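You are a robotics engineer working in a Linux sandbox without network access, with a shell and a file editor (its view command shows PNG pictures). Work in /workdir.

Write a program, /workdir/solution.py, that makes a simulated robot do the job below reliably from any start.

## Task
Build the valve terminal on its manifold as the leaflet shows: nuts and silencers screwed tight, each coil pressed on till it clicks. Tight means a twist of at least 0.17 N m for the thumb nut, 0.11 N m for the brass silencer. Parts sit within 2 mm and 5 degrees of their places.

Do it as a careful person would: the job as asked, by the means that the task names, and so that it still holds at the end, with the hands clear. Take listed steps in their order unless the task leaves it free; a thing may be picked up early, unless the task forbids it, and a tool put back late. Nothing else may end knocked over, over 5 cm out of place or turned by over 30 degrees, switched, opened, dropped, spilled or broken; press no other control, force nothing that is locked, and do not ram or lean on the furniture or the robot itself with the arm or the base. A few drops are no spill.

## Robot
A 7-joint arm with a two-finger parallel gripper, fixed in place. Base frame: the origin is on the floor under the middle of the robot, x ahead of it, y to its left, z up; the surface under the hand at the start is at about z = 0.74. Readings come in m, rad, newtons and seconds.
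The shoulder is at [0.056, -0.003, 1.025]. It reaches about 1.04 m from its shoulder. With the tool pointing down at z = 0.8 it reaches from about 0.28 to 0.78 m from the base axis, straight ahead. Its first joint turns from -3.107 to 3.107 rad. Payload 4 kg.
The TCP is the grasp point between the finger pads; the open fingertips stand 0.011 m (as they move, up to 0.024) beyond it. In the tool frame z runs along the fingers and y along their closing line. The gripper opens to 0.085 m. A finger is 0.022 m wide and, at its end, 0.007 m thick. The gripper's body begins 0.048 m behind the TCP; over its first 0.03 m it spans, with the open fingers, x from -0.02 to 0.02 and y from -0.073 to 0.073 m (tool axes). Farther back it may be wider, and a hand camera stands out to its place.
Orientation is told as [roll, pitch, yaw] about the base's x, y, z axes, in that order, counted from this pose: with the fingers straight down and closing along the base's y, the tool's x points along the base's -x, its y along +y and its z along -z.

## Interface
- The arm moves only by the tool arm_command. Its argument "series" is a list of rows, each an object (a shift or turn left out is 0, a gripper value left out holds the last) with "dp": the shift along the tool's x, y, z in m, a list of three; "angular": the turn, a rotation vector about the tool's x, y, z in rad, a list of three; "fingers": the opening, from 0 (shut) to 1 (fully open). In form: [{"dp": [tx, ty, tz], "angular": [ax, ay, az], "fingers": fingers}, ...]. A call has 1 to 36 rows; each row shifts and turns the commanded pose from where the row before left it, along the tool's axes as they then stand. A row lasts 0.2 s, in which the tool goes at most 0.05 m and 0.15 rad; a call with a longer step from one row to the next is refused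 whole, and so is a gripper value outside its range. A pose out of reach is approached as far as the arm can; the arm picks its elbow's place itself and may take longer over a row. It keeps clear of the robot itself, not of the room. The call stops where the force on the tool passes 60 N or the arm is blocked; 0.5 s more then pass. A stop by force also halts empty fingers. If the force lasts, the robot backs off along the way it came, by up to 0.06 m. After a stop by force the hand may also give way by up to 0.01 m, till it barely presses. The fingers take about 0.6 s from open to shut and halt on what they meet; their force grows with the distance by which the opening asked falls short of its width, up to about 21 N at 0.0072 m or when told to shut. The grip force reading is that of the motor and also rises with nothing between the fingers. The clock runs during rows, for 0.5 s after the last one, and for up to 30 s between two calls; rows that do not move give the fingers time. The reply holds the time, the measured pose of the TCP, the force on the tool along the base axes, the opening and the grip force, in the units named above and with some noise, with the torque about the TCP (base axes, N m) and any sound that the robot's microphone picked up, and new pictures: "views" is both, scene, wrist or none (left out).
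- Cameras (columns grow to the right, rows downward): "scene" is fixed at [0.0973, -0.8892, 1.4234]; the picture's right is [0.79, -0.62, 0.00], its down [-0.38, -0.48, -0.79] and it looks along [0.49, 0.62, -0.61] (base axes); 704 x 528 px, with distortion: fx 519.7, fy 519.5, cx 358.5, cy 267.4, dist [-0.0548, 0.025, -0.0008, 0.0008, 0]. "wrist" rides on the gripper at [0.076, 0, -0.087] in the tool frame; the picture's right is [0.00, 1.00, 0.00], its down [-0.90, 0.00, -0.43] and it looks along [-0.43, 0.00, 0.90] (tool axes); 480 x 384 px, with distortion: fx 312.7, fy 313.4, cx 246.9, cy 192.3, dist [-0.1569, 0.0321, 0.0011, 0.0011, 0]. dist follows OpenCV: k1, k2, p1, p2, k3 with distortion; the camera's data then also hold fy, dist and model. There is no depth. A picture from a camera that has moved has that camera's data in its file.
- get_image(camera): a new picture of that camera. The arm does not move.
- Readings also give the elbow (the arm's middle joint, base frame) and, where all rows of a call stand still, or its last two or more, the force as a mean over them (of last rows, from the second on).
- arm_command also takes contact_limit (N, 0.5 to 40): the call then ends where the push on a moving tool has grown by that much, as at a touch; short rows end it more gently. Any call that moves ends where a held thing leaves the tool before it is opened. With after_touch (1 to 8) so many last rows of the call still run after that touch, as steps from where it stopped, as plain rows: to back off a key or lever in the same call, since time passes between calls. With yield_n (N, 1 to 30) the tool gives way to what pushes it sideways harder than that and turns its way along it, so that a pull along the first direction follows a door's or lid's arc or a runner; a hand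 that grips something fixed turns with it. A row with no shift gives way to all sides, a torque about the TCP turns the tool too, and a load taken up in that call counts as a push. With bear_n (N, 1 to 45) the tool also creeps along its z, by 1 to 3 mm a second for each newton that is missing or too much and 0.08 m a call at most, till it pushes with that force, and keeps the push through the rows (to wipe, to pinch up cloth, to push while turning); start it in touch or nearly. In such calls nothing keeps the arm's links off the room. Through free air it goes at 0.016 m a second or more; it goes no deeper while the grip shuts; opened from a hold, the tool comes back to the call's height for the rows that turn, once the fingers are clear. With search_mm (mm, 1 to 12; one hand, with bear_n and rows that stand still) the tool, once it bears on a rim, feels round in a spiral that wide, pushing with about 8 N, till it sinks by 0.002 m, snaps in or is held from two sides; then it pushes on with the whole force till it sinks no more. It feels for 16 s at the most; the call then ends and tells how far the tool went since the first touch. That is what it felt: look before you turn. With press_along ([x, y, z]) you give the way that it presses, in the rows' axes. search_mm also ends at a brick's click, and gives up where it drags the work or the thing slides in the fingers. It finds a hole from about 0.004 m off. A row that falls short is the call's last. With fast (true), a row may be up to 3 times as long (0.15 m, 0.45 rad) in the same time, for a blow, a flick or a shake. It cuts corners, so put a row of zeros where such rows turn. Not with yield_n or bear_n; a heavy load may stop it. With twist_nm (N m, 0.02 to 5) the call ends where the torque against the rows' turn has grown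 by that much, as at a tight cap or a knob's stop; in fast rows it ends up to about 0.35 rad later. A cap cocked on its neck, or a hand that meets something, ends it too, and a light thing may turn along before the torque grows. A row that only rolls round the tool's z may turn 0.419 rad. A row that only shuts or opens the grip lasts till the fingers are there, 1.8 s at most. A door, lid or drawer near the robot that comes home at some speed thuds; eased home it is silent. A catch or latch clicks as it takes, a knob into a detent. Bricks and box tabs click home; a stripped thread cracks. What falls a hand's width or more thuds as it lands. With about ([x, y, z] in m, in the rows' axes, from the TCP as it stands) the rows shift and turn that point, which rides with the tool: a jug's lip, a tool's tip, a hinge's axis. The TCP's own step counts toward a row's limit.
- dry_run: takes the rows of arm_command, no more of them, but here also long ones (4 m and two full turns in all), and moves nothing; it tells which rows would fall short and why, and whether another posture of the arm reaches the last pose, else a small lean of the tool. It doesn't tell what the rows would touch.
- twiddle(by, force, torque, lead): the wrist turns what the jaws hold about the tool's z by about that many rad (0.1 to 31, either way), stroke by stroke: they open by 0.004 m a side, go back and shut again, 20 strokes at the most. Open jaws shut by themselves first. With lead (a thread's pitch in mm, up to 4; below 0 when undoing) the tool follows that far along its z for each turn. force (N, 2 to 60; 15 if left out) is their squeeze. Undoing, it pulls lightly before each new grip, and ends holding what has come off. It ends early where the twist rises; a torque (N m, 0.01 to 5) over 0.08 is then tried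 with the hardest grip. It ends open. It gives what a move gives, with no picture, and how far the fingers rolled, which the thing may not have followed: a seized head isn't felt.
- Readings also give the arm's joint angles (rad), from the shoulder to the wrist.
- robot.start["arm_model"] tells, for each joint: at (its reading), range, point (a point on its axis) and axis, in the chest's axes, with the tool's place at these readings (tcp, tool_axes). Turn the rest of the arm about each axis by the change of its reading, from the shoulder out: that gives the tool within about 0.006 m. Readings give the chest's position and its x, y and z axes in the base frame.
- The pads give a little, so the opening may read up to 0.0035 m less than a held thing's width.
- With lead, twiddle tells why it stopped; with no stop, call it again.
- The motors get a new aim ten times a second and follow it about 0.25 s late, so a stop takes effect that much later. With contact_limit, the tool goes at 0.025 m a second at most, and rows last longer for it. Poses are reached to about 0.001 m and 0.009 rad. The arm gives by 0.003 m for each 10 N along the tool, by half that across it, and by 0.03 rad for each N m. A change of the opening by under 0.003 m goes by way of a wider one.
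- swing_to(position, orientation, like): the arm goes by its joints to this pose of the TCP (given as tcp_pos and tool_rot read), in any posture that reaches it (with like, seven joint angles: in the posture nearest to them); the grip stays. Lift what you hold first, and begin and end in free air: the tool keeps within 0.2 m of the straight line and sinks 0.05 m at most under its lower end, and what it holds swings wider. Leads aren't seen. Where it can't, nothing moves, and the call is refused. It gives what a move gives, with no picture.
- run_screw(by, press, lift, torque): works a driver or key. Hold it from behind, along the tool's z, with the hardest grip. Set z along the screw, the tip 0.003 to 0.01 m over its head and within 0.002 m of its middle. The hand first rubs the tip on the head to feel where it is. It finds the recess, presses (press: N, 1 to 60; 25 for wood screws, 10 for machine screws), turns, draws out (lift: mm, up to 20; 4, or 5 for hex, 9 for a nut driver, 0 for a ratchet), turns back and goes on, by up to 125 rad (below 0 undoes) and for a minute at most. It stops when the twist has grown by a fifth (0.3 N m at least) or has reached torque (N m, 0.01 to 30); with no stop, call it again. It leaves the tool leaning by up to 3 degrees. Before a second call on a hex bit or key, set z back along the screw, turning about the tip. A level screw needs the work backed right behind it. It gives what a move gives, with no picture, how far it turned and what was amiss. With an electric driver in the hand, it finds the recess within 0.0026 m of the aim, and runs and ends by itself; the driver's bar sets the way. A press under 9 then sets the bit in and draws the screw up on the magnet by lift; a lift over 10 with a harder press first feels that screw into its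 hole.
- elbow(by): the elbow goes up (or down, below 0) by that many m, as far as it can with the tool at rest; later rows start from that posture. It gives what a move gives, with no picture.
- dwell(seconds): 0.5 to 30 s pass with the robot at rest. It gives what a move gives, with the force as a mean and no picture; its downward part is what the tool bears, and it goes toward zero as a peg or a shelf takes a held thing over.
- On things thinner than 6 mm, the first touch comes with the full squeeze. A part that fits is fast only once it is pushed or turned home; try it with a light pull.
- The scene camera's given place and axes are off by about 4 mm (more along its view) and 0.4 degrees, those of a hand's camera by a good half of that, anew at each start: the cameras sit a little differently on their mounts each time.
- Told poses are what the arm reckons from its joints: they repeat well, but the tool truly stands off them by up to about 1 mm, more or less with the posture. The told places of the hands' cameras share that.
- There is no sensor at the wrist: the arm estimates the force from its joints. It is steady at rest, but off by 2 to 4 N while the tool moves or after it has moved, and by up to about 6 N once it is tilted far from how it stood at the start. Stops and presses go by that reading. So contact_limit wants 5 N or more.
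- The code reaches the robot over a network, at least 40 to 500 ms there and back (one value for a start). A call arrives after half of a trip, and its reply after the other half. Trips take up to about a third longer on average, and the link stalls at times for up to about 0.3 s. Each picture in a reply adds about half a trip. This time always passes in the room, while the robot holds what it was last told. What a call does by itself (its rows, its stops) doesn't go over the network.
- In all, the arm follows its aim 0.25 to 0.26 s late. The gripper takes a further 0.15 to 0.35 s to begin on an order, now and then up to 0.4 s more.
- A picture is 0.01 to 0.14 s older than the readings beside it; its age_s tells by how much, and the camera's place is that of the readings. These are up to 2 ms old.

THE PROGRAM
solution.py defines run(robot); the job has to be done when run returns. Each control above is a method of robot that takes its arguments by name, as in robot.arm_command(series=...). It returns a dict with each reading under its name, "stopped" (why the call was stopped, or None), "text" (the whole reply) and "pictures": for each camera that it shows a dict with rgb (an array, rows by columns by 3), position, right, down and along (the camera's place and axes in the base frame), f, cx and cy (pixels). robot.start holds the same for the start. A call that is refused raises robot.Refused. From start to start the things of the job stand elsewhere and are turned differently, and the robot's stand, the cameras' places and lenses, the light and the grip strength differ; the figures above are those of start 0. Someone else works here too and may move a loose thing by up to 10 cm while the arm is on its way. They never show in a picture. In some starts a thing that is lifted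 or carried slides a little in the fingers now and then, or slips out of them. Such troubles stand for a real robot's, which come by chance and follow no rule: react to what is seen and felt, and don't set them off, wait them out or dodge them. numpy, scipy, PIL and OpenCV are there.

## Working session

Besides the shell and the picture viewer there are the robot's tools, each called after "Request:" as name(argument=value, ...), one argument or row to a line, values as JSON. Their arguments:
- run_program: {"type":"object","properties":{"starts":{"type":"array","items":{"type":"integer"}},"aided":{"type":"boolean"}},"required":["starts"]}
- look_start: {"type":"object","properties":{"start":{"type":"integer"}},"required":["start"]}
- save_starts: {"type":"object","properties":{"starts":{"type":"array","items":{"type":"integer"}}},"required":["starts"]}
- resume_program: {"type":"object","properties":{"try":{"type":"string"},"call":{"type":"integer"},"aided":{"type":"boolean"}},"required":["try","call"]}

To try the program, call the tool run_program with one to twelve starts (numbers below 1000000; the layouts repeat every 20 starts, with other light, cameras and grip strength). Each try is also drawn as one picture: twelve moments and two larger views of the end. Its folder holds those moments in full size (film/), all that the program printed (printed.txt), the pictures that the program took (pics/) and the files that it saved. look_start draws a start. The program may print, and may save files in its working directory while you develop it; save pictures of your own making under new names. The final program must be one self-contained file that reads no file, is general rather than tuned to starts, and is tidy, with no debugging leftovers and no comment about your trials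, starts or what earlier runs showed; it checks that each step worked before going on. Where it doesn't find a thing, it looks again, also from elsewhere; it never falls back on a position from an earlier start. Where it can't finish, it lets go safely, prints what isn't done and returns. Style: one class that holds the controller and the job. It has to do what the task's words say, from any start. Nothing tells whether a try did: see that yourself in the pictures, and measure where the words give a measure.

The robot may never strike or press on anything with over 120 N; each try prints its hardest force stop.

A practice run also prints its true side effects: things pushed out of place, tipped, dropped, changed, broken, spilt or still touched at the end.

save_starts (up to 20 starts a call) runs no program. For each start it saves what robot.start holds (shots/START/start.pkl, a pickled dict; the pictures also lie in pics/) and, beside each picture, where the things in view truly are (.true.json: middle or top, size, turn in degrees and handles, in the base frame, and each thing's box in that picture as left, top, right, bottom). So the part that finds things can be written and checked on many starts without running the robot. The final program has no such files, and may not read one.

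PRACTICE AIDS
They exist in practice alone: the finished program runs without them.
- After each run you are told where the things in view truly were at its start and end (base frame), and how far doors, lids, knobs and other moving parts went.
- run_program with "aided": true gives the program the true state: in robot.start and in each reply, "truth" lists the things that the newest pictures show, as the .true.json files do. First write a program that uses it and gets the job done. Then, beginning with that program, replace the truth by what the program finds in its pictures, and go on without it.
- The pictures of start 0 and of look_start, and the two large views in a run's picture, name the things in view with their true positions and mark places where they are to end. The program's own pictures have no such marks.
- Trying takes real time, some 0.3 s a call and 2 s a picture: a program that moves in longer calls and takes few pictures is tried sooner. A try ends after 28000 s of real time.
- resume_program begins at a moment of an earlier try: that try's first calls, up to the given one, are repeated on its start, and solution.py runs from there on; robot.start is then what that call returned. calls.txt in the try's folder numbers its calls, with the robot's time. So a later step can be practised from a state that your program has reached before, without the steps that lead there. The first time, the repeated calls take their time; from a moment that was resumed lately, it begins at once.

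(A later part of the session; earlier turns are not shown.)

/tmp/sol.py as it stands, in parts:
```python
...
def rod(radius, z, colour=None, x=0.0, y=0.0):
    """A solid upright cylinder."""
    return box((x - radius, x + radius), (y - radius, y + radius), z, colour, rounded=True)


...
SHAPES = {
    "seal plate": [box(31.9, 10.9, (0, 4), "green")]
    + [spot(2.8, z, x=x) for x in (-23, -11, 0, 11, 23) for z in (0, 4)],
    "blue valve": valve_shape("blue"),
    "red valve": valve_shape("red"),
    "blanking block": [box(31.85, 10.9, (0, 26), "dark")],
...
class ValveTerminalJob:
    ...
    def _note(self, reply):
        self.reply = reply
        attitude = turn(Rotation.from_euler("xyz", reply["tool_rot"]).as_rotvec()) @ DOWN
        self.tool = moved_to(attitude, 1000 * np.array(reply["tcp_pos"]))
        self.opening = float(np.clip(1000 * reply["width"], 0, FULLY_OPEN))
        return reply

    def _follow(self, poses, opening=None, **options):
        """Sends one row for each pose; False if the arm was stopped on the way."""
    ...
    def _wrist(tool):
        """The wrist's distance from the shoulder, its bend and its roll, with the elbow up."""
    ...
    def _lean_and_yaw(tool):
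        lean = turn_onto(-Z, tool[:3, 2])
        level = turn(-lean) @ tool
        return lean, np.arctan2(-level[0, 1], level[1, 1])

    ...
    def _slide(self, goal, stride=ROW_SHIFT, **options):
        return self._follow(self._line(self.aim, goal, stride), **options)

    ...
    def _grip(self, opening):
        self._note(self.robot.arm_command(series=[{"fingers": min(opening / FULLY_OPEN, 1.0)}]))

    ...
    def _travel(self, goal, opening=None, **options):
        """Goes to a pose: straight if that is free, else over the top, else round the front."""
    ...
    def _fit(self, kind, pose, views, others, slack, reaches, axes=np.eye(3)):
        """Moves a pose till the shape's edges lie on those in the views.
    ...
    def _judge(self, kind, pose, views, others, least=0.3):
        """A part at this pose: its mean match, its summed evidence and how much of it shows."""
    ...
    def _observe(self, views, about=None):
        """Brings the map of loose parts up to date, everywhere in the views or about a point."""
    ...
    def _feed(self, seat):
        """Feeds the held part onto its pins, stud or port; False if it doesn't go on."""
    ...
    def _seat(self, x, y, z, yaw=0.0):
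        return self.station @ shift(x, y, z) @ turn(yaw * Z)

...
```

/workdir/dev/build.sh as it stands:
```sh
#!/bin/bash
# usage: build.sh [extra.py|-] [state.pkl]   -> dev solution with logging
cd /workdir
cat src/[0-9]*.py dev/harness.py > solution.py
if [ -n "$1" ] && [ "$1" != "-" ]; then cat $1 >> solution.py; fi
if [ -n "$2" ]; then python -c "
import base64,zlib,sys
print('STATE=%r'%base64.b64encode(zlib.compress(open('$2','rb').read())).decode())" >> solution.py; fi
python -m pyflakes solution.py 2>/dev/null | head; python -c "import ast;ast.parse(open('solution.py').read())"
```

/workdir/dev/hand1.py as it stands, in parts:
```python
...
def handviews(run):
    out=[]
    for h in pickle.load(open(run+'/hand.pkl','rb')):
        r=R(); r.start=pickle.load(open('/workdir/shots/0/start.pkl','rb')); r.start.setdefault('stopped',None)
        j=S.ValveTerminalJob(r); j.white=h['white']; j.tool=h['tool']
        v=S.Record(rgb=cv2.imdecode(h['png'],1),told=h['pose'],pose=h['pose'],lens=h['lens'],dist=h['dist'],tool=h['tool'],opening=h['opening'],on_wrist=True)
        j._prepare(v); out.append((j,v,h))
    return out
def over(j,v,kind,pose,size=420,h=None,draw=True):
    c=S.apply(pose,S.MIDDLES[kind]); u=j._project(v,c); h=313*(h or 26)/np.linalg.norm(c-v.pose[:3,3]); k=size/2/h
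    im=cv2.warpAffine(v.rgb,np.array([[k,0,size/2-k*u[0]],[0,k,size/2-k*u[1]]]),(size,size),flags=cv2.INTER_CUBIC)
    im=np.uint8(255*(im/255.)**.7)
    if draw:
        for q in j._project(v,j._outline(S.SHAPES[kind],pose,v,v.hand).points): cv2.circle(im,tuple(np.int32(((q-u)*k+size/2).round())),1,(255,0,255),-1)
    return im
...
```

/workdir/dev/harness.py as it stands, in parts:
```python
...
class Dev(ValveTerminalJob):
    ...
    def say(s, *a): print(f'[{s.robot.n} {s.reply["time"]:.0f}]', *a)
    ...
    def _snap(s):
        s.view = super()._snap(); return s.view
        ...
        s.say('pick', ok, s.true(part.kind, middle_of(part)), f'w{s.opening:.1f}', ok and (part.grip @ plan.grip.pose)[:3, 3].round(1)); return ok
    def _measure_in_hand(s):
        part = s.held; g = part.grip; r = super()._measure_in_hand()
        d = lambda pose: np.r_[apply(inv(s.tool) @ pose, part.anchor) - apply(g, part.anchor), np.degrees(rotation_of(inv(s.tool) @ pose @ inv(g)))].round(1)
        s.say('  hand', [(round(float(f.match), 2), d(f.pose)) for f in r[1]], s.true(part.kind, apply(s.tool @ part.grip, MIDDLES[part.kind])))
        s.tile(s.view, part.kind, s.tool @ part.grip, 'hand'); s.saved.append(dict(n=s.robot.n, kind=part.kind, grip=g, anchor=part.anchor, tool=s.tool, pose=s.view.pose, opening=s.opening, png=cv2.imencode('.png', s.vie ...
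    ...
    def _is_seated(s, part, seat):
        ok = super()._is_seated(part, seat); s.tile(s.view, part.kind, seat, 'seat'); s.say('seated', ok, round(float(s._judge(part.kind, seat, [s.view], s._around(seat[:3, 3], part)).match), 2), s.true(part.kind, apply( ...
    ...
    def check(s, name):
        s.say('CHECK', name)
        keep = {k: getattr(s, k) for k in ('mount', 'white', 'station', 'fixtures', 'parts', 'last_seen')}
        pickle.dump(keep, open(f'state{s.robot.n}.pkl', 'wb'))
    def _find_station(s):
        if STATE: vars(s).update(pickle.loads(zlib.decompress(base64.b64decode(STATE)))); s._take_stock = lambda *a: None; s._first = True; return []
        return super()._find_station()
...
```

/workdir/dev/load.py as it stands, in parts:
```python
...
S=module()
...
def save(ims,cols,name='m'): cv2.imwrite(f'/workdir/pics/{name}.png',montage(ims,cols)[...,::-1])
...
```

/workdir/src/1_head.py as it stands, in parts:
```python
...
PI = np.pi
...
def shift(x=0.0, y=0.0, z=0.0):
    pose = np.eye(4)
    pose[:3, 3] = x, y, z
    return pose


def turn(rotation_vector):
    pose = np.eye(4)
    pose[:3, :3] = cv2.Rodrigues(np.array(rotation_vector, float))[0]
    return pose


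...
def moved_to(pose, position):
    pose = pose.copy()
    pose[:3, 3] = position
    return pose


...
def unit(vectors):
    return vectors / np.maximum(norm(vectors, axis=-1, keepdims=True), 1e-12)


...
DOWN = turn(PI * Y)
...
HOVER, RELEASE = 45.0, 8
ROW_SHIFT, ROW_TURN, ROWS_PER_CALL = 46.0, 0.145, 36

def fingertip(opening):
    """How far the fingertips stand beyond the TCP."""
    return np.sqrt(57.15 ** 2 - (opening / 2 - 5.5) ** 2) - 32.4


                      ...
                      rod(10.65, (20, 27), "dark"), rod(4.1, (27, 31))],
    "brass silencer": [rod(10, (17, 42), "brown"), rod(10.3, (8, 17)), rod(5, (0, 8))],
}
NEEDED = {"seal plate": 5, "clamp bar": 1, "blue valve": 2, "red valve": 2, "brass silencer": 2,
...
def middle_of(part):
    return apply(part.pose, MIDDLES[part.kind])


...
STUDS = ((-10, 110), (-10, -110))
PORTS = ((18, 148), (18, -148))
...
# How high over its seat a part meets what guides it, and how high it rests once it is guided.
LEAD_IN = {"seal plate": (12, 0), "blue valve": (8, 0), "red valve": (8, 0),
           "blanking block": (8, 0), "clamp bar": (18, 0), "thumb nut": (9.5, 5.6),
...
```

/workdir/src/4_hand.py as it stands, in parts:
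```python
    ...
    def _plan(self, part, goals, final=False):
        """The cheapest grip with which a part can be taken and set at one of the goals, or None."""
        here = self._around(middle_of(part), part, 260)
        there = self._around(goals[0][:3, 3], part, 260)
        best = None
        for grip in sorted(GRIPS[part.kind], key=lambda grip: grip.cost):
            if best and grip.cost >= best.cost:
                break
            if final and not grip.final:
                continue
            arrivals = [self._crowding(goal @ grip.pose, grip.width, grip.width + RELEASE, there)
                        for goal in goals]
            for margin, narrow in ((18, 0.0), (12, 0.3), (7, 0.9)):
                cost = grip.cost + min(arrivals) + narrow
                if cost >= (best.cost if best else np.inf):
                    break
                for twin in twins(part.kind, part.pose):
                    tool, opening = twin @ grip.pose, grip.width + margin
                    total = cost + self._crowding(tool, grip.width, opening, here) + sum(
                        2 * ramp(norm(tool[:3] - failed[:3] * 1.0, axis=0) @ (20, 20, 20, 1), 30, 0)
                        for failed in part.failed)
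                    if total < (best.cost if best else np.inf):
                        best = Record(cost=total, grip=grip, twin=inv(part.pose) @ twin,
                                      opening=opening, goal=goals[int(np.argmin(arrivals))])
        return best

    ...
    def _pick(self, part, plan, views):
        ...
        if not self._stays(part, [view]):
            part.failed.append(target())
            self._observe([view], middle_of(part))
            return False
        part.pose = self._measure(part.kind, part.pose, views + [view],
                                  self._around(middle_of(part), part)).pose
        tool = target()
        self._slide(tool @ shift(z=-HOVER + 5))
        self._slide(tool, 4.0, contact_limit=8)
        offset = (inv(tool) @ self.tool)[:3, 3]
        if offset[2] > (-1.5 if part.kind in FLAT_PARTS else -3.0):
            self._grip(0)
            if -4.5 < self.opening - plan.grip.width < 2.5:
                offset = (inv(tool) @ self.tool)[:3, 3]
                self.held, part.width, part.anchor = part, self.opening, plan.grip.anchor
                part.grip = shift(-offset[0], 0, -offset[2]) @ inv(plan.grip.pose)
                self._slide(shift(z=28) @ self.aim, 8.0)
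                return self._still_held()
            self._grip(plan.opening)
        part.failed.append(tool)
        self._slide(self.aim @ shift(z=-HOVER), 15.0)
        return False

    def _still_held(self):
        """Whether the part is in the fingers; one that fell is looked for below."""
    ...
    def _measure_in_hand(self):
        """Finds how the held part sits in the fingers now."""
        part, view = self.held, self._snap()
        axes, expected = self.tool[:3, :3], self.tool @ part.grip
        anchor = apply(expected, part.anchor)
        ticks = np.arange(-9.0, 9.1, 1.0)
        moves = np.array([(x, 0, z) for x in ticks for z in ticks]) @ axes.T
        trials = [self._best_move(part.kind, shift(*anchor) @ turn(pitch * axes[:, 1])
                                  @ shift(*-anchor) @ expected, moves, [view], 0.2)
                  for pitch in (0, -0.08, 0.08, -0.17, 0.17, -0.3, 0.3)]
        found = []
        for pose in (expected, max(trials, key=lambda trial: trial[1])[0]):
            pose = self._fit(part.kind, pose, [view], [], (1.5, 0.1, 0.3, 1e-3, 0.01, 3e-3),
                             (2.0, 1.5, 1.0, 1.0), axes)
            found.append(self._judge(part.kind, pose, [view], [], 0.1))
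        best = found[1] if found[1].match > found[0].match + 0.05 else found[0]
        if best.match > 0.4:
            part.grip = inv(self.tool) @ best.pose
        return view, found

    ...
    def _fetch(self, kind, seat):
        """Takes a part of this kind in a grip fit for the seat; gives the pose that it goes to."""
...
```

View /workdir/pics/m.png

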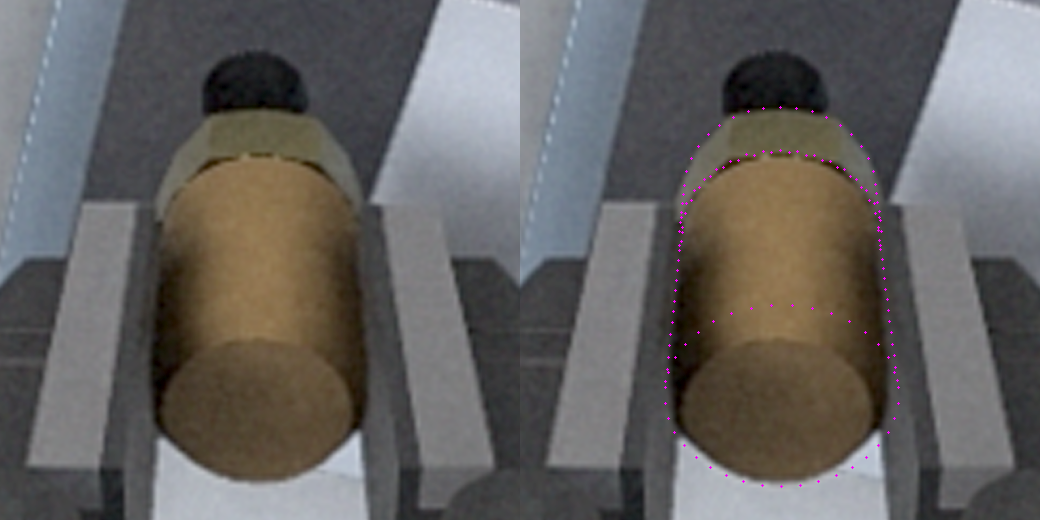

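```bash
cd /workdir/dev && cat > hand2.py <<'EOF'
from hand1 import *
j,v,h=handviews('/workdir/runs/013_start0')[-1]
p=h['tool']@h['grip']; k='brass silencer'; res=[]
for rb in (9.6,9.8,10):
  for rt in (8,8.3,8.6,8.9):
    for zs in (38,39,40):
      for zt in (41,41.5,42,42.5):
        S.SHAPES[k]=[S.rod(rb,(17,zs),'brown'),S.rod(10.3,(8,17)),S.rod(5,(0,8)),S.rod(rt,(30,zt),'brown')]
        q=j._fit(k,p,[v],[],(.5,.1,.2,1e-3,1e-3,1e-3),(1.5,1,1),v.tool[:3,:3])
        res.append((round(float(j._judge(k,q,[v],[],.1).match),3),rb,rt,zs,zt,(np.linalg.inv(v.tool)@q-h['grip'])[:3,3].round(2),q))
res.sort(key=lambda r:-r[0])
for r in res[:14]: print(r[:-1])
_,rb,rt,zs,zt,_,q=res[0]; S.SHAPES[k]=[S.rod(rb,(17,zs),'brown'),S.rod(10.3,(8,17)),S.rod(5,(0,8)),S.rod(rt,(30,zt),'brown')]
save([over(j,v,k,q,520)],1)
EOF
export OMP_NUM_THREADS=1 OPENBLAS_NUM_THREADS=1; python hand2.py; ls /workdir/runs/*/hand.pkl
```

```text
(0.719, 9.8, 8, 40, 42.5, array([-0.51, -0.1 , -0.2 ]))
(0.719, 10, 8, 39, 42.5, array([-0.71, -0.09, -0.16]))
(0.714, 9.8, 8, 39, 42.5, array([-0.49, -0.08, -0.19]))
(0.705, 9.8, 8, 39, 42, array([-0.65, -0.07, -0.24]))
(0.703, 9.8, 8, 40, 42, array([-0.64, -0.09, -0.24]))
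(0.702, 9.6, 8, 40, 42.5, array([-0.35, -0.05, -0.22]))
(0.702, 10, 8, 39, 42, array([-0.79, -0.07, -0.2 ]))
(0.698, 9.6, 8, 40, 42, array([-0.43, -0.06, -0.24]))
(0.697, 9.8, 8, 38, 42.5, array([-0.5 , -0.06, -0.18]))
(0.694, 9.8, 8.3, 40, 42.5, array([-0.42, -0.08, -0.13]))
(0.693, 9.8, 8.3, 39, 42, array([-0.59, -0.07, -0.22]))
(0.693, 9.8, 8.3, 40, 42, array([-0.56, -0.09, -0.2 ]))
(0.691, 9.6, 8, 39, 42.5, array([-0.35, -0.03, -0.21]))
(0.691, 10, 8, 40, 42.5, array([-0.63, -0.1 , -0.11]))
/workdir/runs/011_start0/hand.pkl
/workdir/runs/011_start14/hand.pkl
/workdir/runs/012_start0/hand.pkl
/workdir/runs/013_start0/hand.pkl
```

View /workdir/pics/m.png

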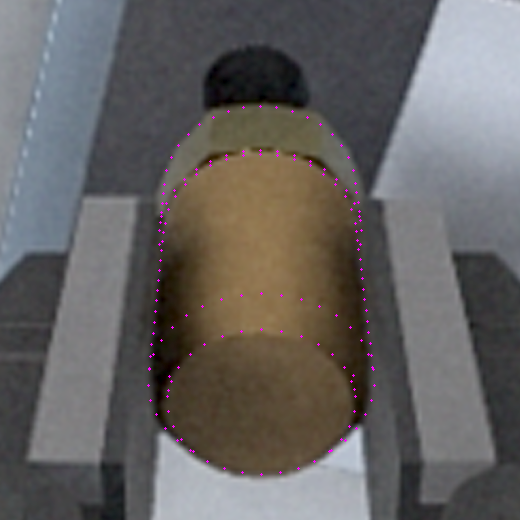

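```bash
cd /workdir && grep -hE "plan|pick|hand|LOST|lower|!|SEARCH|seated" runs/011_start14/printed.txt | sed 's/array//g' | cut -c1-200 | head -120
```

```text
[49 86] plan seal plate [742. 214. 758.] tilt 0.0 m0.73 final c4.9 w22/40 a[14.  0.  3.] p0
[56 98] pick True true[ 0.   0.2 28.2] t0 w22.0 [ 0.4  0.  -0.3]
     ! 57 arm_command ['stopped in row 28: the held thing left the tool; the commanded pose is now the measured one']
[59 107] LOST [623. 236. 843.] 0.0
[62 110] plan seal plate [745. 257. 758.] tilt 0.0 m0.70 final c5.1 w22/40 a[-1.  0.  6.] p15
[69 121] pick True true[ 0.3 -0.4 29.2] t0 w22.0 [-0.1  0.  -0.5]
[72 128]   hand [(0.59, ([ 0.5, -0.1,  0.1, -0. ,  0.6, -0. ])), (0.6, ([-0.1, -0.1,  1. , -0. ,  0.2, -0. ]))] true[ 0.1 -0.4  0.3] t0
[76 134]   lower 4.0 xy [0.4 0. ] [1.4, -0.5, 0.3] True
     ! 78 arm_command ['the tool went since the first touch: [-0.0013, -0.0006, 0.0002]', 'stopped in row 3: it sank and bears again, or is held from two sides; the commanded pose is now the measured 
[83 147]   hand [(0.59, ([-0. , -0. , -0. , -0. , -0.3, -0. ])), (0.59, ([-0. , -0. , -0. , -0. , -0.3, -0. ]))] true[0.4 0.1 0.1] t1
[85 152]   lower 4.1 xy [-0.4 -0.1] [1.3, -1.8, -0.3] True
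     ! 87 arm_command ['the tool went since the first touch: [-0.0007, -0.0006, 0.0001]', 'stopped in row 3: it sank and bears again, or is held from two sides; the commanded pose is now the measured 
[92 166]   hand [(0.6, ([ 0.1,  0.1,  0.1,  0. , -0.6,  0. ])), (0.6, ([ 0.7,  0.1, -0.8,  0. , -0.3,  0.1]))] true[ 0.5 -0.3  0.3] t1
[94 170]   lower 3.7 xy [ 0.3 -0.1] [-0.6, -0.9, -0.6] True
     ! 96 arm_command ['the tool went since the first touch: [-0.0012, -0.0007, 0.0001]', 'stopped in row 3: it sank and bears again, or is held from two sides; the commanded pose is now the measured 
[101 184]   hand [(0.67, ([-0.2, -0.1,  0. ,  0. , -0.6,  0. ])), (0.67, ([-0.2, -0.1,  0. ,  0. , -0.6,  0. ]))] true[ 0.1 -0.1  0.5] t1
[105 190]   lower 0.1 xy [ 0.1 -0.2] [2.5, 0.1, 1.5] True
[111 198] plan seal plate [739. 171. 758.] tilt 0.0 m0.69 final c4.4 w22/40 a[-14.   0.   3.] p0
[118 209] pick True true[ 0.1  0.1 27.2] t1 w22.0 [0.3 0.  0.1]
[121 212]   hand [(0.56, ([-0.4,  0. ,  0.1,  0. ,  0.3, -0. ])), (0.53, ([-9.7,  0.1, -1.9, -0. ,  4.5,  0. ]))] true[0.6 0.1 0.2] t1
[123 216]   lower 3.9 xy [0.2 0.1] [-1.2, -0.1, 0.0] True
     ! 125 arm_command ['the tool went since the first touch: [-0.0002, -0.0006, -0.0001]']
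[129 238]   hand [(0.56, ([-0. , -0.1,  0. , -0. ,  0.1, -0. ])), (0.57, ([-1.1, -0.1,  2. , -0. , -0.3, -0. ]))] true[ 0.1 -0.6  0.1] t1
[131 243]   lower 4.0 xy [-0.2  0.4] [0.2, -0.8, 0.7] True
     ! 133 arm_command ['the tool went since the first touch: [-0.0009, -0.0006, 0.0005]', 'stopped in row 3: it sank and bears again, or is held from two sides; the commanded pose is now the measured
[138 256]   hand [(0.56, ([-0.1, -0.1,  0. , -0. ,  0.1, -0. ])), (0.53, ([-9.3,  0. , -2. ,  0. ,  0. ,  0. ]))] true[ 0.6 -0.6  0.2] t1
[140 260]   lower 4.1 xy [-0.2  0.1] [0.1, 0.9, 1.5] True
     ! 142 arm_command ['the tool went since the first touch: [-0.0007, -0.0005, 0.0003]', 'stopped in row 3: it sank and bears again, or is held from two sides; the commanded pose is now the measured
[147 277]   hand [(0.67, ([-0.4,  0.1,  0.1,  0. ,  0.1,  0. ])), (0.68, ([-1.5,  0.1,  2. ,  0. , -0.4,  0. ]))] true[-0.3 -0.8  0.3] t1
[149 281]   lower 0.6 xy [0.3 0.3] [-0.9, -0.5, 2.1] True
[155 289] plan seal plate [736. 128. 758.] tilt 0.0 m0.72 final c4.0 w22/40 a[-14.   0.   3.] p0
[163 301] pick False true[ -0.8 -15.2   9.2] t90 w40.0 False
[166 304] plan seal plate [733.  85. 758.] tilt 0.0 m0.67 final c3.8 w22/40 a[-14.   0.   3.] p0
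[172 313] pick False true[ 0.2 -0.2  0.2] t0 w40.4 False
[175 317] plan seal plate [380. 220. 742.] tilt 0.0 m0.83 final c4.1 w22/40 a[-14.   0.   3.] p0
[182 327] pick True true[-0.1 -0.5 28.2] t0 w22.0 [-0.5  0.  -0. ]
[185 332]   hand [(0.55, ([-0.8, -0.1,  0. , -0. ,  0. , -0. ])), (0.53, ([-9.5,  0. , -3. , -0. ,  4.5,  0. ]))] true[0.5 0.1 0. ] t0
[187 337]   lower 3.8 xy [-0.   0.3] [0.5, 1.0, 0.8] True
     ! 189 arm_command ['the tool went since the first touch: [0.0003, 0.0002, -0.0001]', 'stopped in row 3: it sank and bears again, or is held from two sides; the commanded pose is now the measured 
[194 359]   hand [(0.55, ([ 0.1, -0.1,  0. , -0. ,  0. , -0. ])), (0.52, ([-8.4,  0. , -1.9,  0. , -0.2,  0. ]))] true[ 0.8 -0.5  0.5] t0
[197 364]   lower 3.4 xy [0.3 0.3] [0.1, -2.2, 1.8] True
     ! 199 arm_command ['the tool went since the first touch: [-0.0011, -0.0011, 0.0005]', 'stopped in row 3: it sank and bears again, or is held from two sides; the commanded pose is now the measured
[204 377]   hand [(0.58, ([-0. , -0. ,  0.1, -0. , -0.1, -0. ])), (0.47, ([-7.2,  0.1, -1.8,  0. ,  0.1,  0. ]))] true[ 0.7 -0.8  0.8] t1
[206 382]   lower 3.4 xy [ 0.1 -0.2] [0.7, -0.3, -0.7] True
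     ! 208 arm_command ['the tool went since the first touch: [-0.0012, -0.0003, 0.0004]', 'stopped in row 3: it sank and bears again, or is held from two sides; the commanded pose is now the measured
[213 397]   hand [(0.69, ([ 0. ,  0.1,  0.1,  0. , -0.1,  0. ])), (0.7, ([-0.5,  0.1,  1. ,  0. , -0.3,  0. ]))] true[ 0.9 -0.4  0.4] t1
[216 402]   lower -0.1 xy [0.7 0.2] [-0.3, -2.3, -0.3] True
[222 410] plan seal plate [733.  85. 758.] tilt 0.0 m0.67 final c4.5 w64/82 a[0. 0. 3.] p0
[229 423] pick True true[ 0.3 -0.3 28.2] t2 w64.0 [ 0.5  0.  -0.3]
[232 426]   hand [(0.6, ([-1. ,  0.1,  0.1, -0. , -0. ,  0.2])), (0.59, ([-0.3,  0.1, -0.9, -0. ,  0.2,  0.2]))] true[0.3 0.6 0.4] t2
[236 432]   lower 4.3 xy [-0.2 -0.6] [0.0, -1.6, 1.0] True
     ! 238 arm_command ['the tool went since the first touch: [0.0005, 0.0001, -0.0005]', 'stopped in row 3: it sank and bears again, or is held from two sides; the commanded pose is now the measured 
[243 453]   hand [(0.64, ([-0. ,  0.1,  0.1, -0. , -0.1,  0.1])), (0.62, ([-1.3,  0.1,  1.9, -0. , -0.5,  0.2]))] true[0.2 0.  0.7] t2
[246 458]   lower 4.2 xy [ 0.  -0.5] [-0.2, 0.2, 1.6] True
     ! 248 arm_command ['the tool went since the first touch: [0.0004, -0.0002, -0.0006]']
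[252 481]   hand [(0.64, ([ 0.6,  0.1,  0.2, -0. , -0. ,  0.2])), (0.64, ([ 0.6,  0.1,  0.2, -0. ,  0. ,  0.2]))] true[ 0.4 -0.3  0.6] t2
[256 487]   lower 4.1 xy [0.3 0. ] [1.5, 0.6, 0.1] True
     ! 258 arm_command ['the tool went since the first touch: [0.0005, 0.0002, -0.0005]', 'stopped in row 3: it sank and bears again, or is held from two sides; the commanded pose is now the measured 
[263 511]   hand [(0.73, ([-0.3,  0. ,  0. , -0. ,  0. ,  0.2])), (0.73, ([-0.3,  0. ,  0. , -0. ,  0. ,  0.2]))] true[0.1 0.5 1.1] t2
[265 514]   lower -0.2 xy [0.5 0.2] [-1.6, -1.4, 4.3] False
[270 522] plan seal plate [ 380. -102.  742.] tilt 0.0 m0.82 final c4.1 w22/40 a[-14.   0.   3.] p0
[277 533] pick True true[ 0.2 -0.4 28.2] t0 w22.0 [0.1 0.  0.7]
[280 537]   hand [(0.55, ([-0. , -0.1,  0. , -0. ,  0.1,  0. ])), (0.53, ([ 0.5, -0. ,  0. , -0. ,  4.9,  0. ]))] true[ 1.  -0.8  0.2] t0
[284 543]   lower 3.8 xy [-0.1 -0.4] [1.9, 0.8, 0.8] True
     ! 286 arm_command ['the tool went since the first touch: [0.001, 0.0005, 0.0043]', 'stopped in row 3: it sank and bears again, or is held from two sides; the commanded pose is now the measured o'
     ! 288 arm_command ['stopped in row 1: the held thing left the tool; the commanded pose is now the measured one']
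[288 564] LOST [626. 238. 831.] 0.0
```

```bash
cd /workdir && grep -hE "pick|hand|LOST|!" runs/011_start0/printed.txt | sed 's/array//g' | cut -c1-170 | head -40
```

```text
[57 89] pick True true[-0.8  0.5 27.6] t0 w22.0 [ 0.1  0.  -0.3]
[60 92]   hand [(0.65, ([-0.4, -0.2,  0.1, -0. ,  0.5, -0. ])), (0.66, ([-2.1, -0.2,  2.9, -0. , -0.5, -0. ]))] true[-0.2  0.4 -0.6] t0
[76 114] pick True true[-0.6  1.3 27.6] t0 w22.0 [-0.3  0.  -0.2]
[79 116]   hand [(0.69, ([ 0.2, -0.2,  0.1, -0. ,  0.2, -0. ])), (0.7, ([-0.3, -0.1,  0.9, -0. , -0.3, -0. ]))] true[-0.8  0.5  0. ] t0
[97 139] pick True true[ 0.1  0.3 27.6] t0 w22.0 [ 0.   0.  -0.8]
[100 141]   hand [(0.69, ([ 0.7, -0.2,  0.2, -0. ,  0.2, -0. ])), (0.7, ([-0.3, -0.2,  1.8, -0. , -0.7,  0. ]))] true[-0.8  1.  -0.5] t0
[116 162] pick True true[ 0.1  0.5 27.6] t0 w22.0 [-0.2  0.  -0.4]
[119 165]   hand [(0.69, ([ 0.2, -0.3,  0.2, -0. ,  0.2, -0. ])), (0.69, ([-0.3, -0.3,  1. , -0. , -0.3,  0. ]))] true[ 0.3  0.6 -0.2] t0
[137 187] pick True true[ 0.1  0.3 28.6] t0 w22.0 [-0.4  0.   0.4]
[140 189]   hand [(0.62, ([-0.7, -0.3,  0.1, -0. , -0.1,  0. ])), (0.62, ([-1.3, -0.2,  1.1, -0. , -0.5, -0. ]))] true[0.2 0.5 1. ] t1
[156 212] pick True true[ 0.3  0.5 27.6] t0 w64.0 [-0.3 -0.   0.1]
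[159 217]   hand [(0.79, ([ 0.3, -0. ,  0.7,  0. ,  0.4, -0.1])), (0.78, ([ 0.1, -0. ,  0.9,  0. ,  0.4, -0.1]))] true[-0.5  0.9  0.1] t0
[176 241] pick True true[-0.9  0.  28.6] t0 w64.0 [ 0.  -0.  -0.4]
[179 248]   hand [(0.81, ([-0.2, -0.1,  0.3,  0. ,  0. , -0. ])), (0.81, ([-0.2, -0.1,  0.3,  0. ,  0. , -0. ]))] true[-0.6  0.6 -0.7] t0
[198 274] pick True true[-1.  -0.2 27.8] t7 w64.0 [ 0.4  0.  -0.2]
[201 278]   hand [(0.63, ([-0.5, -0. ,  0.2,  0. , -0.4, -0.1])), (0.66, ([-0.9, -0.1,  0.8,  0. , -0.1, -0. ]))] true[-0.8 -0.   0.5] t0
[217 303] pick True true[-0.7  1.  27.6] t0 w64.0 [ 0.1 -0.  -0.1]
[221 313]   hand [(0.74, ([-0.2, -0. ,  0.3, -0. , -0.1,  0.1])), (0.74, ([-0.2, -0. ,  0.3, -0. , -0.1,  0.1]))] true[-0.4 -0.6 -0.1] t1
[239 337] pick True true[-0.5  0.5 27.6] t0 w64.0 [0.3 0.  0.6]
[242 342]   hand [(0.79, ([-0.8, -0.1,  0.5,  0. ,  0.1, -0.1])), (0.78, ([-1. , -0.1,  0.7,  0. ,  0.2, -0.1]))] true[-0.6  0.4  0. ] t1
[258 363] pick True true[-0.2  0.1 28.6] t0 w18.0 [-0.1  0.  -0.1]
[261 368]   hand [(0.9, ([-0. , -0.1, -0.1, -0. ,  0.2, -0.1])), (0.9, ([-0. , -0.1, -0.1, -0. ,  0.2, -0.1]))] true[ 0.1  0.8 -0. ] t0
```

```bash
cd /workdir && python - <<'EOF'
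import re
def sub(f,a,b):
    s=open(f).read(); assert s.count(a)==1,(f,a,s.count(a)); open(f,'w').write(s.replace(a,b))
sub('src/1_head.py','''    "brass silencer": [rod(10, (17, 42), "brown"), rod(10.3, (8, 17)), rod(5, (0, 8))],
''','''    "brass silencer": [rod(9.85, (17, 39.5), "brown"), rod(10.3, (8, 17)), rod(5, (0, 8)),
                       rod(8, (30, 42), "brown")],
''')
sub('src/1_head.py','ROW_SHIFT, ROW_TURN, ROWS_PER_CALL = 46.0, 0.145, 36','ROW_SHIFT, ROW_TURN, ROW_ROLL, ROWS_PER_CALL = 46.0, 0.145, 0.41, 36')
sub('src/1_head.py','{"seal plate": (12, 0), ','{"seal plate": (12, 0.8), ')
sub('src/4_hand.py','''        ticks = np.arange(-9.0, 9.1, 1.0)
        moves = np.array([(x, 0, z) for x in ticks for z in ticks]) @ axes.T
''','''        downwards = unit(axes @ (axes[2] * (-1, 0, -1)))
        moves = np.array([across * axes[:, 0] + slid * downwards
                          for across in (0, -0.8, 0.8) for slid in np.arange(-5, 15, 0.8)])
''')
sub('src/4_hand.py','''        self._slide(tool, 4.0, contact_limit=8)
''','''        self._slide(tool @ shift(z=1.5 * (part.kind == "seal plate")), 4.0, contact_limit=8)
''')
sub('src/4_hand.py','''        self._slide(self.aim @ shift(z=-HOVER), 15.0)
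        return False
''','''        self._slide(self.aim @ shift(z=-HOVER), 15.0)
        self._observe([self._snap()], middle_of(part))
        return False
''')
sub('src/4_hand.py','failed[:3] * 1.0','failed[:3]')
sub('dev/harness.py','''    def _measure_in_hand(s):''','''    def _grip(s, w):
        z = s.reply['contact_force'], bool(s.reply['stopped']); super()._grip(w)
        if w == 0 and not getattr(s, 'quiet', 0): s.say('  shut', f'w{s.opening:.1f} g{s.reply["grasp_force"]} tip{s.tool[2, 3] - fingertip(s.opening):.1f}', z, s.reply['contact_force'])
    def _measure_in_hand(s):''')
sub('dev/harness.py','''[(round(float(f.match), 2), d(f.pose)) for f in r[1]]''','''*[f'{f.match:.2f}{d(f.pose)[[0, 2, 4]]}' for f in r[1]]''')
EOF
cat > dev/x3.py <<'EOF'

def main(j):
    j._find_station(); r=j.robot; j.quiet=1
    KIND=['thumb nut']; AX=[None]
    def rep(tag,pic=True):
        if pic: r.get_image(camera='wrist')
        t=[(t['centre'][2],t['yaw'],t['tilt']) for t in r.truth if t['name']==KIND[0] and norm(np.array(t['centre'][:2])*1000-j.tool[:2,3])<20]
        j.say(tag,'j7',j.reply['joint angles'][6],'j3',j.reply['joint angles'][2],'yaw',round(np.degrees(j._lean_and_yaw(j.tool)[1]),1),'Tz',j.reply['torque'][2],'F',j.reply['contact_force'],f'w{j.opening:.1f} g{j.reply["grasp_force"]}',(j.tool[:3,3]-AX[0][:3,3]).round(1),t if pic else '')
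    def roll(angle,rate=.41,lead=0,**o):
        n=int(abs(angle)/rate)+1
        return j._follow([j.aim@turn(angle*k/n*Z)@shift(z=lead*angle/2/PI*k/n) for k in range(1,n+1)],**o)
    def rewind(width,tipz,to=2.8):
        j._grip(width+6)
        roll(j._wrist(j.aim)[2]-to)
        yaw=j._lean_and_yaw(j.aim)[1]
        j._slide(moved_to(turn(yaw*Z)@DOWN,AX[0][:3,3]+(tipz+fingertip(width))*Z))
    def goto(seat,width,tipz):
        AX[0]=seat; j._travel(moved_to(turn(np.arctan2(seat[1,3],seat[0,3])*Z+PI*Z)@DOWN,seat[:3,3]+(tipz+68)*Z),width+6); j._slide(moved_to(j.aim,seat[:3,3]+(tipz+fingertip(width))*Z),4,contact_limit=8)
    def up(): j._slide(j.aim@shift(z=-HOVER),12)
    def tz(n=3):
        return round(np.mean([j._note(r.dwell(seconds=.5))['torque'][2] for _ in range(n)]),3)
    def strokes(width,tipz,angle,sq=3,**o):
        n=int(angle/5.6-1e-6)+1
        for k in range(n):
            rewind(width,tipz,angle/n/2); j._grip(width-sq); g=j.reply['grasp_force']
            ok=roll(angle/n,lead=1,**o); rep('stroke %s %.2f g%s'%(ok,angle/n,g))
    def curve(width,tipz,steps):
        rewind(width,tipz,1.0); roll(.1); j.say('open',tz()); j._grip(0); j.say('shut',tz())
        for a in steps:
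            roll(a); t=tz(2); rep(f'step {a} mean {t}')
        j._grip(width+6); j.say('open',tz()); rep('after')
    def pull():
        a=j.aim.copy(); j._note(r.dwell(seconds=.5)); rep(' before',False)
        j._slide(moved_to(a,j.tool[:3,3]+1.5*Z),1); j._note(r.dwell(seconds=.5)); rep(' pull1.5',False)
        j._slide(shift(z=1)@j.aim,1); j._note(r.dwell(seconds=.5)); rep(' pull2.5')
        j._slide(a,1); rep(' back',False)
    def place(kind,seat):
        KIND[0]=kind; AX[0]=seat
        goal=j._fetch(kind,seat); ok=j._feed(goal); rep('fed %s'%ok); pull()
        a=j._wrist(j.aim)[2]+2.6; roll(a,lead=1); rep('first %.2f'%a); pull()
        p=j.held; j.held=None; p.pose=goal; p.built=True; return p,a
    def twid(t):
        j._note(r.twiddle(by=6,force=20,torque=t,lead=1)); j.aim=j.tool.copy(); rep('twiddle')
    A=j._seat(*STUDS[1],38); B=j._seat(*STUDS[0],38)
    pa,a=place('thumb nut',A); strokes(24,5,4.9*2*PI-a); j._grip(30); up(); j.check('A')
    pb,a=place('thumb nut',B); strokes(24,5,6.3*2*PI-a); j._grip(30); up(); j.check('B')
    goto(A,24,5); strokes(24,5,11); curve(24,5,[.02,.02,.03,.05,.1,.1,.2,.2,.4]); up()
    goto(B,24,5); twid(.25); curve(24,5,[.02,.02,.03,.05,.1,.1,.2]); up()
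    goto(A,24,5); curve(24,5,[.02,.03,.05]); up(); j.say(j._is_seated(pa,A)); j.check('nuts')
    S=j._seat(*PORTS[0],-8); p,a=place('brass silencer',S)
    strokes(20,30,4.4*2*PI-a); curve(20,30,[.02,.02,.03,.05,.1,.1,.2,.2,.4]); up(); j.say(j._is_seated(p,p.pose))
    S=j._seat(*PORTS[1],-8); p,a=place('brass silencer',S)
    strokes(20,30,3.2*2*PI-a); rewind(20,30,1.0); twid(.18); curve(20,30,[.02,.02,.03,.05]); up(); j.say(j._is_seated(p,p.pose)); j.check('done')
EOF
dev/build.sh dev/x3.py runs/011_start0/state267.pkl
```

```text
(no output)
```

Request:
resume_program(
  try="011_start0",
  call=267,
  aided=true,
)

```text
start 0: the program ran to its end; ended at 1249 s after 573 calls; force stops 0; side effects: none; picture: runs/014_start0/film.png
truly, at the start (base frame, m): seal plate middle [0.679, -0.097, 0.758], turned -90.0 degrees; seal plate middle [0.679, -0.14, 0.758], turned -90.0 degrees; seal plate middle [0.679, -0.183, 0.758], turned -90.0 degrees; seal plate middle [0.679, -0.226, 0.758], turned -90.0 degrees; seal plate middle [0.679, -0.269, 0.758], turned -90.0 degrees; blue valve middle [0.383, -0.09, 0.763], turned 145.0 degrees; red valve middle [0.398, 0.128, 0.763], turned -47.0 degrees; blanking block middle [0.447, 0.034, 0.757], turned 105.0 degrees; blue valve middle [0.767, 0.162, 0.763], turned 152.0 degrees; red valve middle [0.493, 0.113, 0.771], turned 125.0 degrees; clamp bar middle [0.595, -0.412, 0.762], turned 0.0 degrees; thumb nut middle [0.754, -0.572, 0.749], turned 130.0 degrees; thumb nut middle [0.497, -0.553, 0.757], turned -93.0 degrees; solenoid coil middle [0.786, -0.407, 0.753], turned 131.0 degrees; solenoid coil middle [0.644, -0.337, 0.753], turned -137.0 degrees; solenoid coil middle [0.33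, -0.326, 0.753], turned 37.0 degrees
truly, at the end (base frame, m): seal plate middle [0.56, -0.19, 0.776], turned -90.0 degrees; seal plate middle [0.56, -0.228, 0.776], turned -90.0 degrees; seal plate middle [0.56, -0.266, 0.776], turned -90.0 degrees; blue valve middle [0.56, -0.114, 0.801], turned -90.0 degrees; red valve middle [0.56, -0.266, 0.801], turned -90.0 degrees; blanking block middle [0.56, -0.19, 0.791], turned 90.0 degrees; blue valve middle [0.56, -0.228, 0.801], turned -90.0 degrees; red valve middle [0.56, -0.152, 0.801], turned -89.0 degrees; clamp bar middle [0.55, -0.19, 0.808], turned -90.0 degrees; thumb nut middle [0.55, -0.08, 0.821], turned -112.0 degrees; thumb nut middle [0.55, -0.3, 0.821], turned 0.0 degrees; solenoid coil middle [0.786, -0.407, 0.753], turned 131.0 degrees; solenoid coil middle [0.644, -0.337, 0.753], turned -137.0 degrees; solenoid coil middle [0.33, -0.326, 0.753], turned 37.0 degrees; solenoid coil middle [0.367, -0.561, 0.753], turned 29.0 degrees; brass silencer middle [0.578, -0.042, 0.788], turned 83.0 degrees
 0.01 F [-1.2, -1.0, 0.7] w29.6 g0.0 [-0.7 -0.6 53.4] [(0.788, -37.0, 0)]
[545 1225] open -0.12
[549 1229] shut -0.107
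[553 1232] step 0.02 mean 0.045 j7 0.478 j3 -0.77 yaw -163.0 Tz 0.06 F [-1.1, 0.7, -0.3] w19.6 g20.9 [-0.1 -0.1 54.1] [(0.788, -37.0, 0)]
[557 1235] step 0.02 mean 0.065 j7 0.464 j3 -0.766 yaw -163.9 Tz 0.07 F [-1.6, 0.6, -0.1] w19.6 g20.9 [-0.2 -0.2 54.1] [(0.788, -37.0, 0)]
[561 1238] step 0.03 mean 0.115 j7 0.435 j3 -0.759 yaw -165.9 Tz 0.12 F [-0.8, 0.4, 0.0] w20.0 g20.4 [-0.1 -0.1 54.1] [(0.788, -37.0, 0)]
[565 1242] step 0.05 mean 0.09 j7 0.389 j3 -0.749 yaw -168.7 Tz 0.08 F [-0.7, 0.2, 0.1] w20.0 g20.9 [-0.1 -0.2 54.1] [(0.788, -37.0, 0)]
[569 1246] open -0.027
[570 1246] after j7 0.389 j3 -0.749 yaw -168.7 Tz -0.02 F [-0.9, 0.1, 0.2] w25.6 g0.1 [-0.1 -0.2 54.1] [(0.788, -37.0, 0)]
[573 1249] seated True 0.79 
[573 1249] True
[573 1249] CHECK done
[573 1249] END
```

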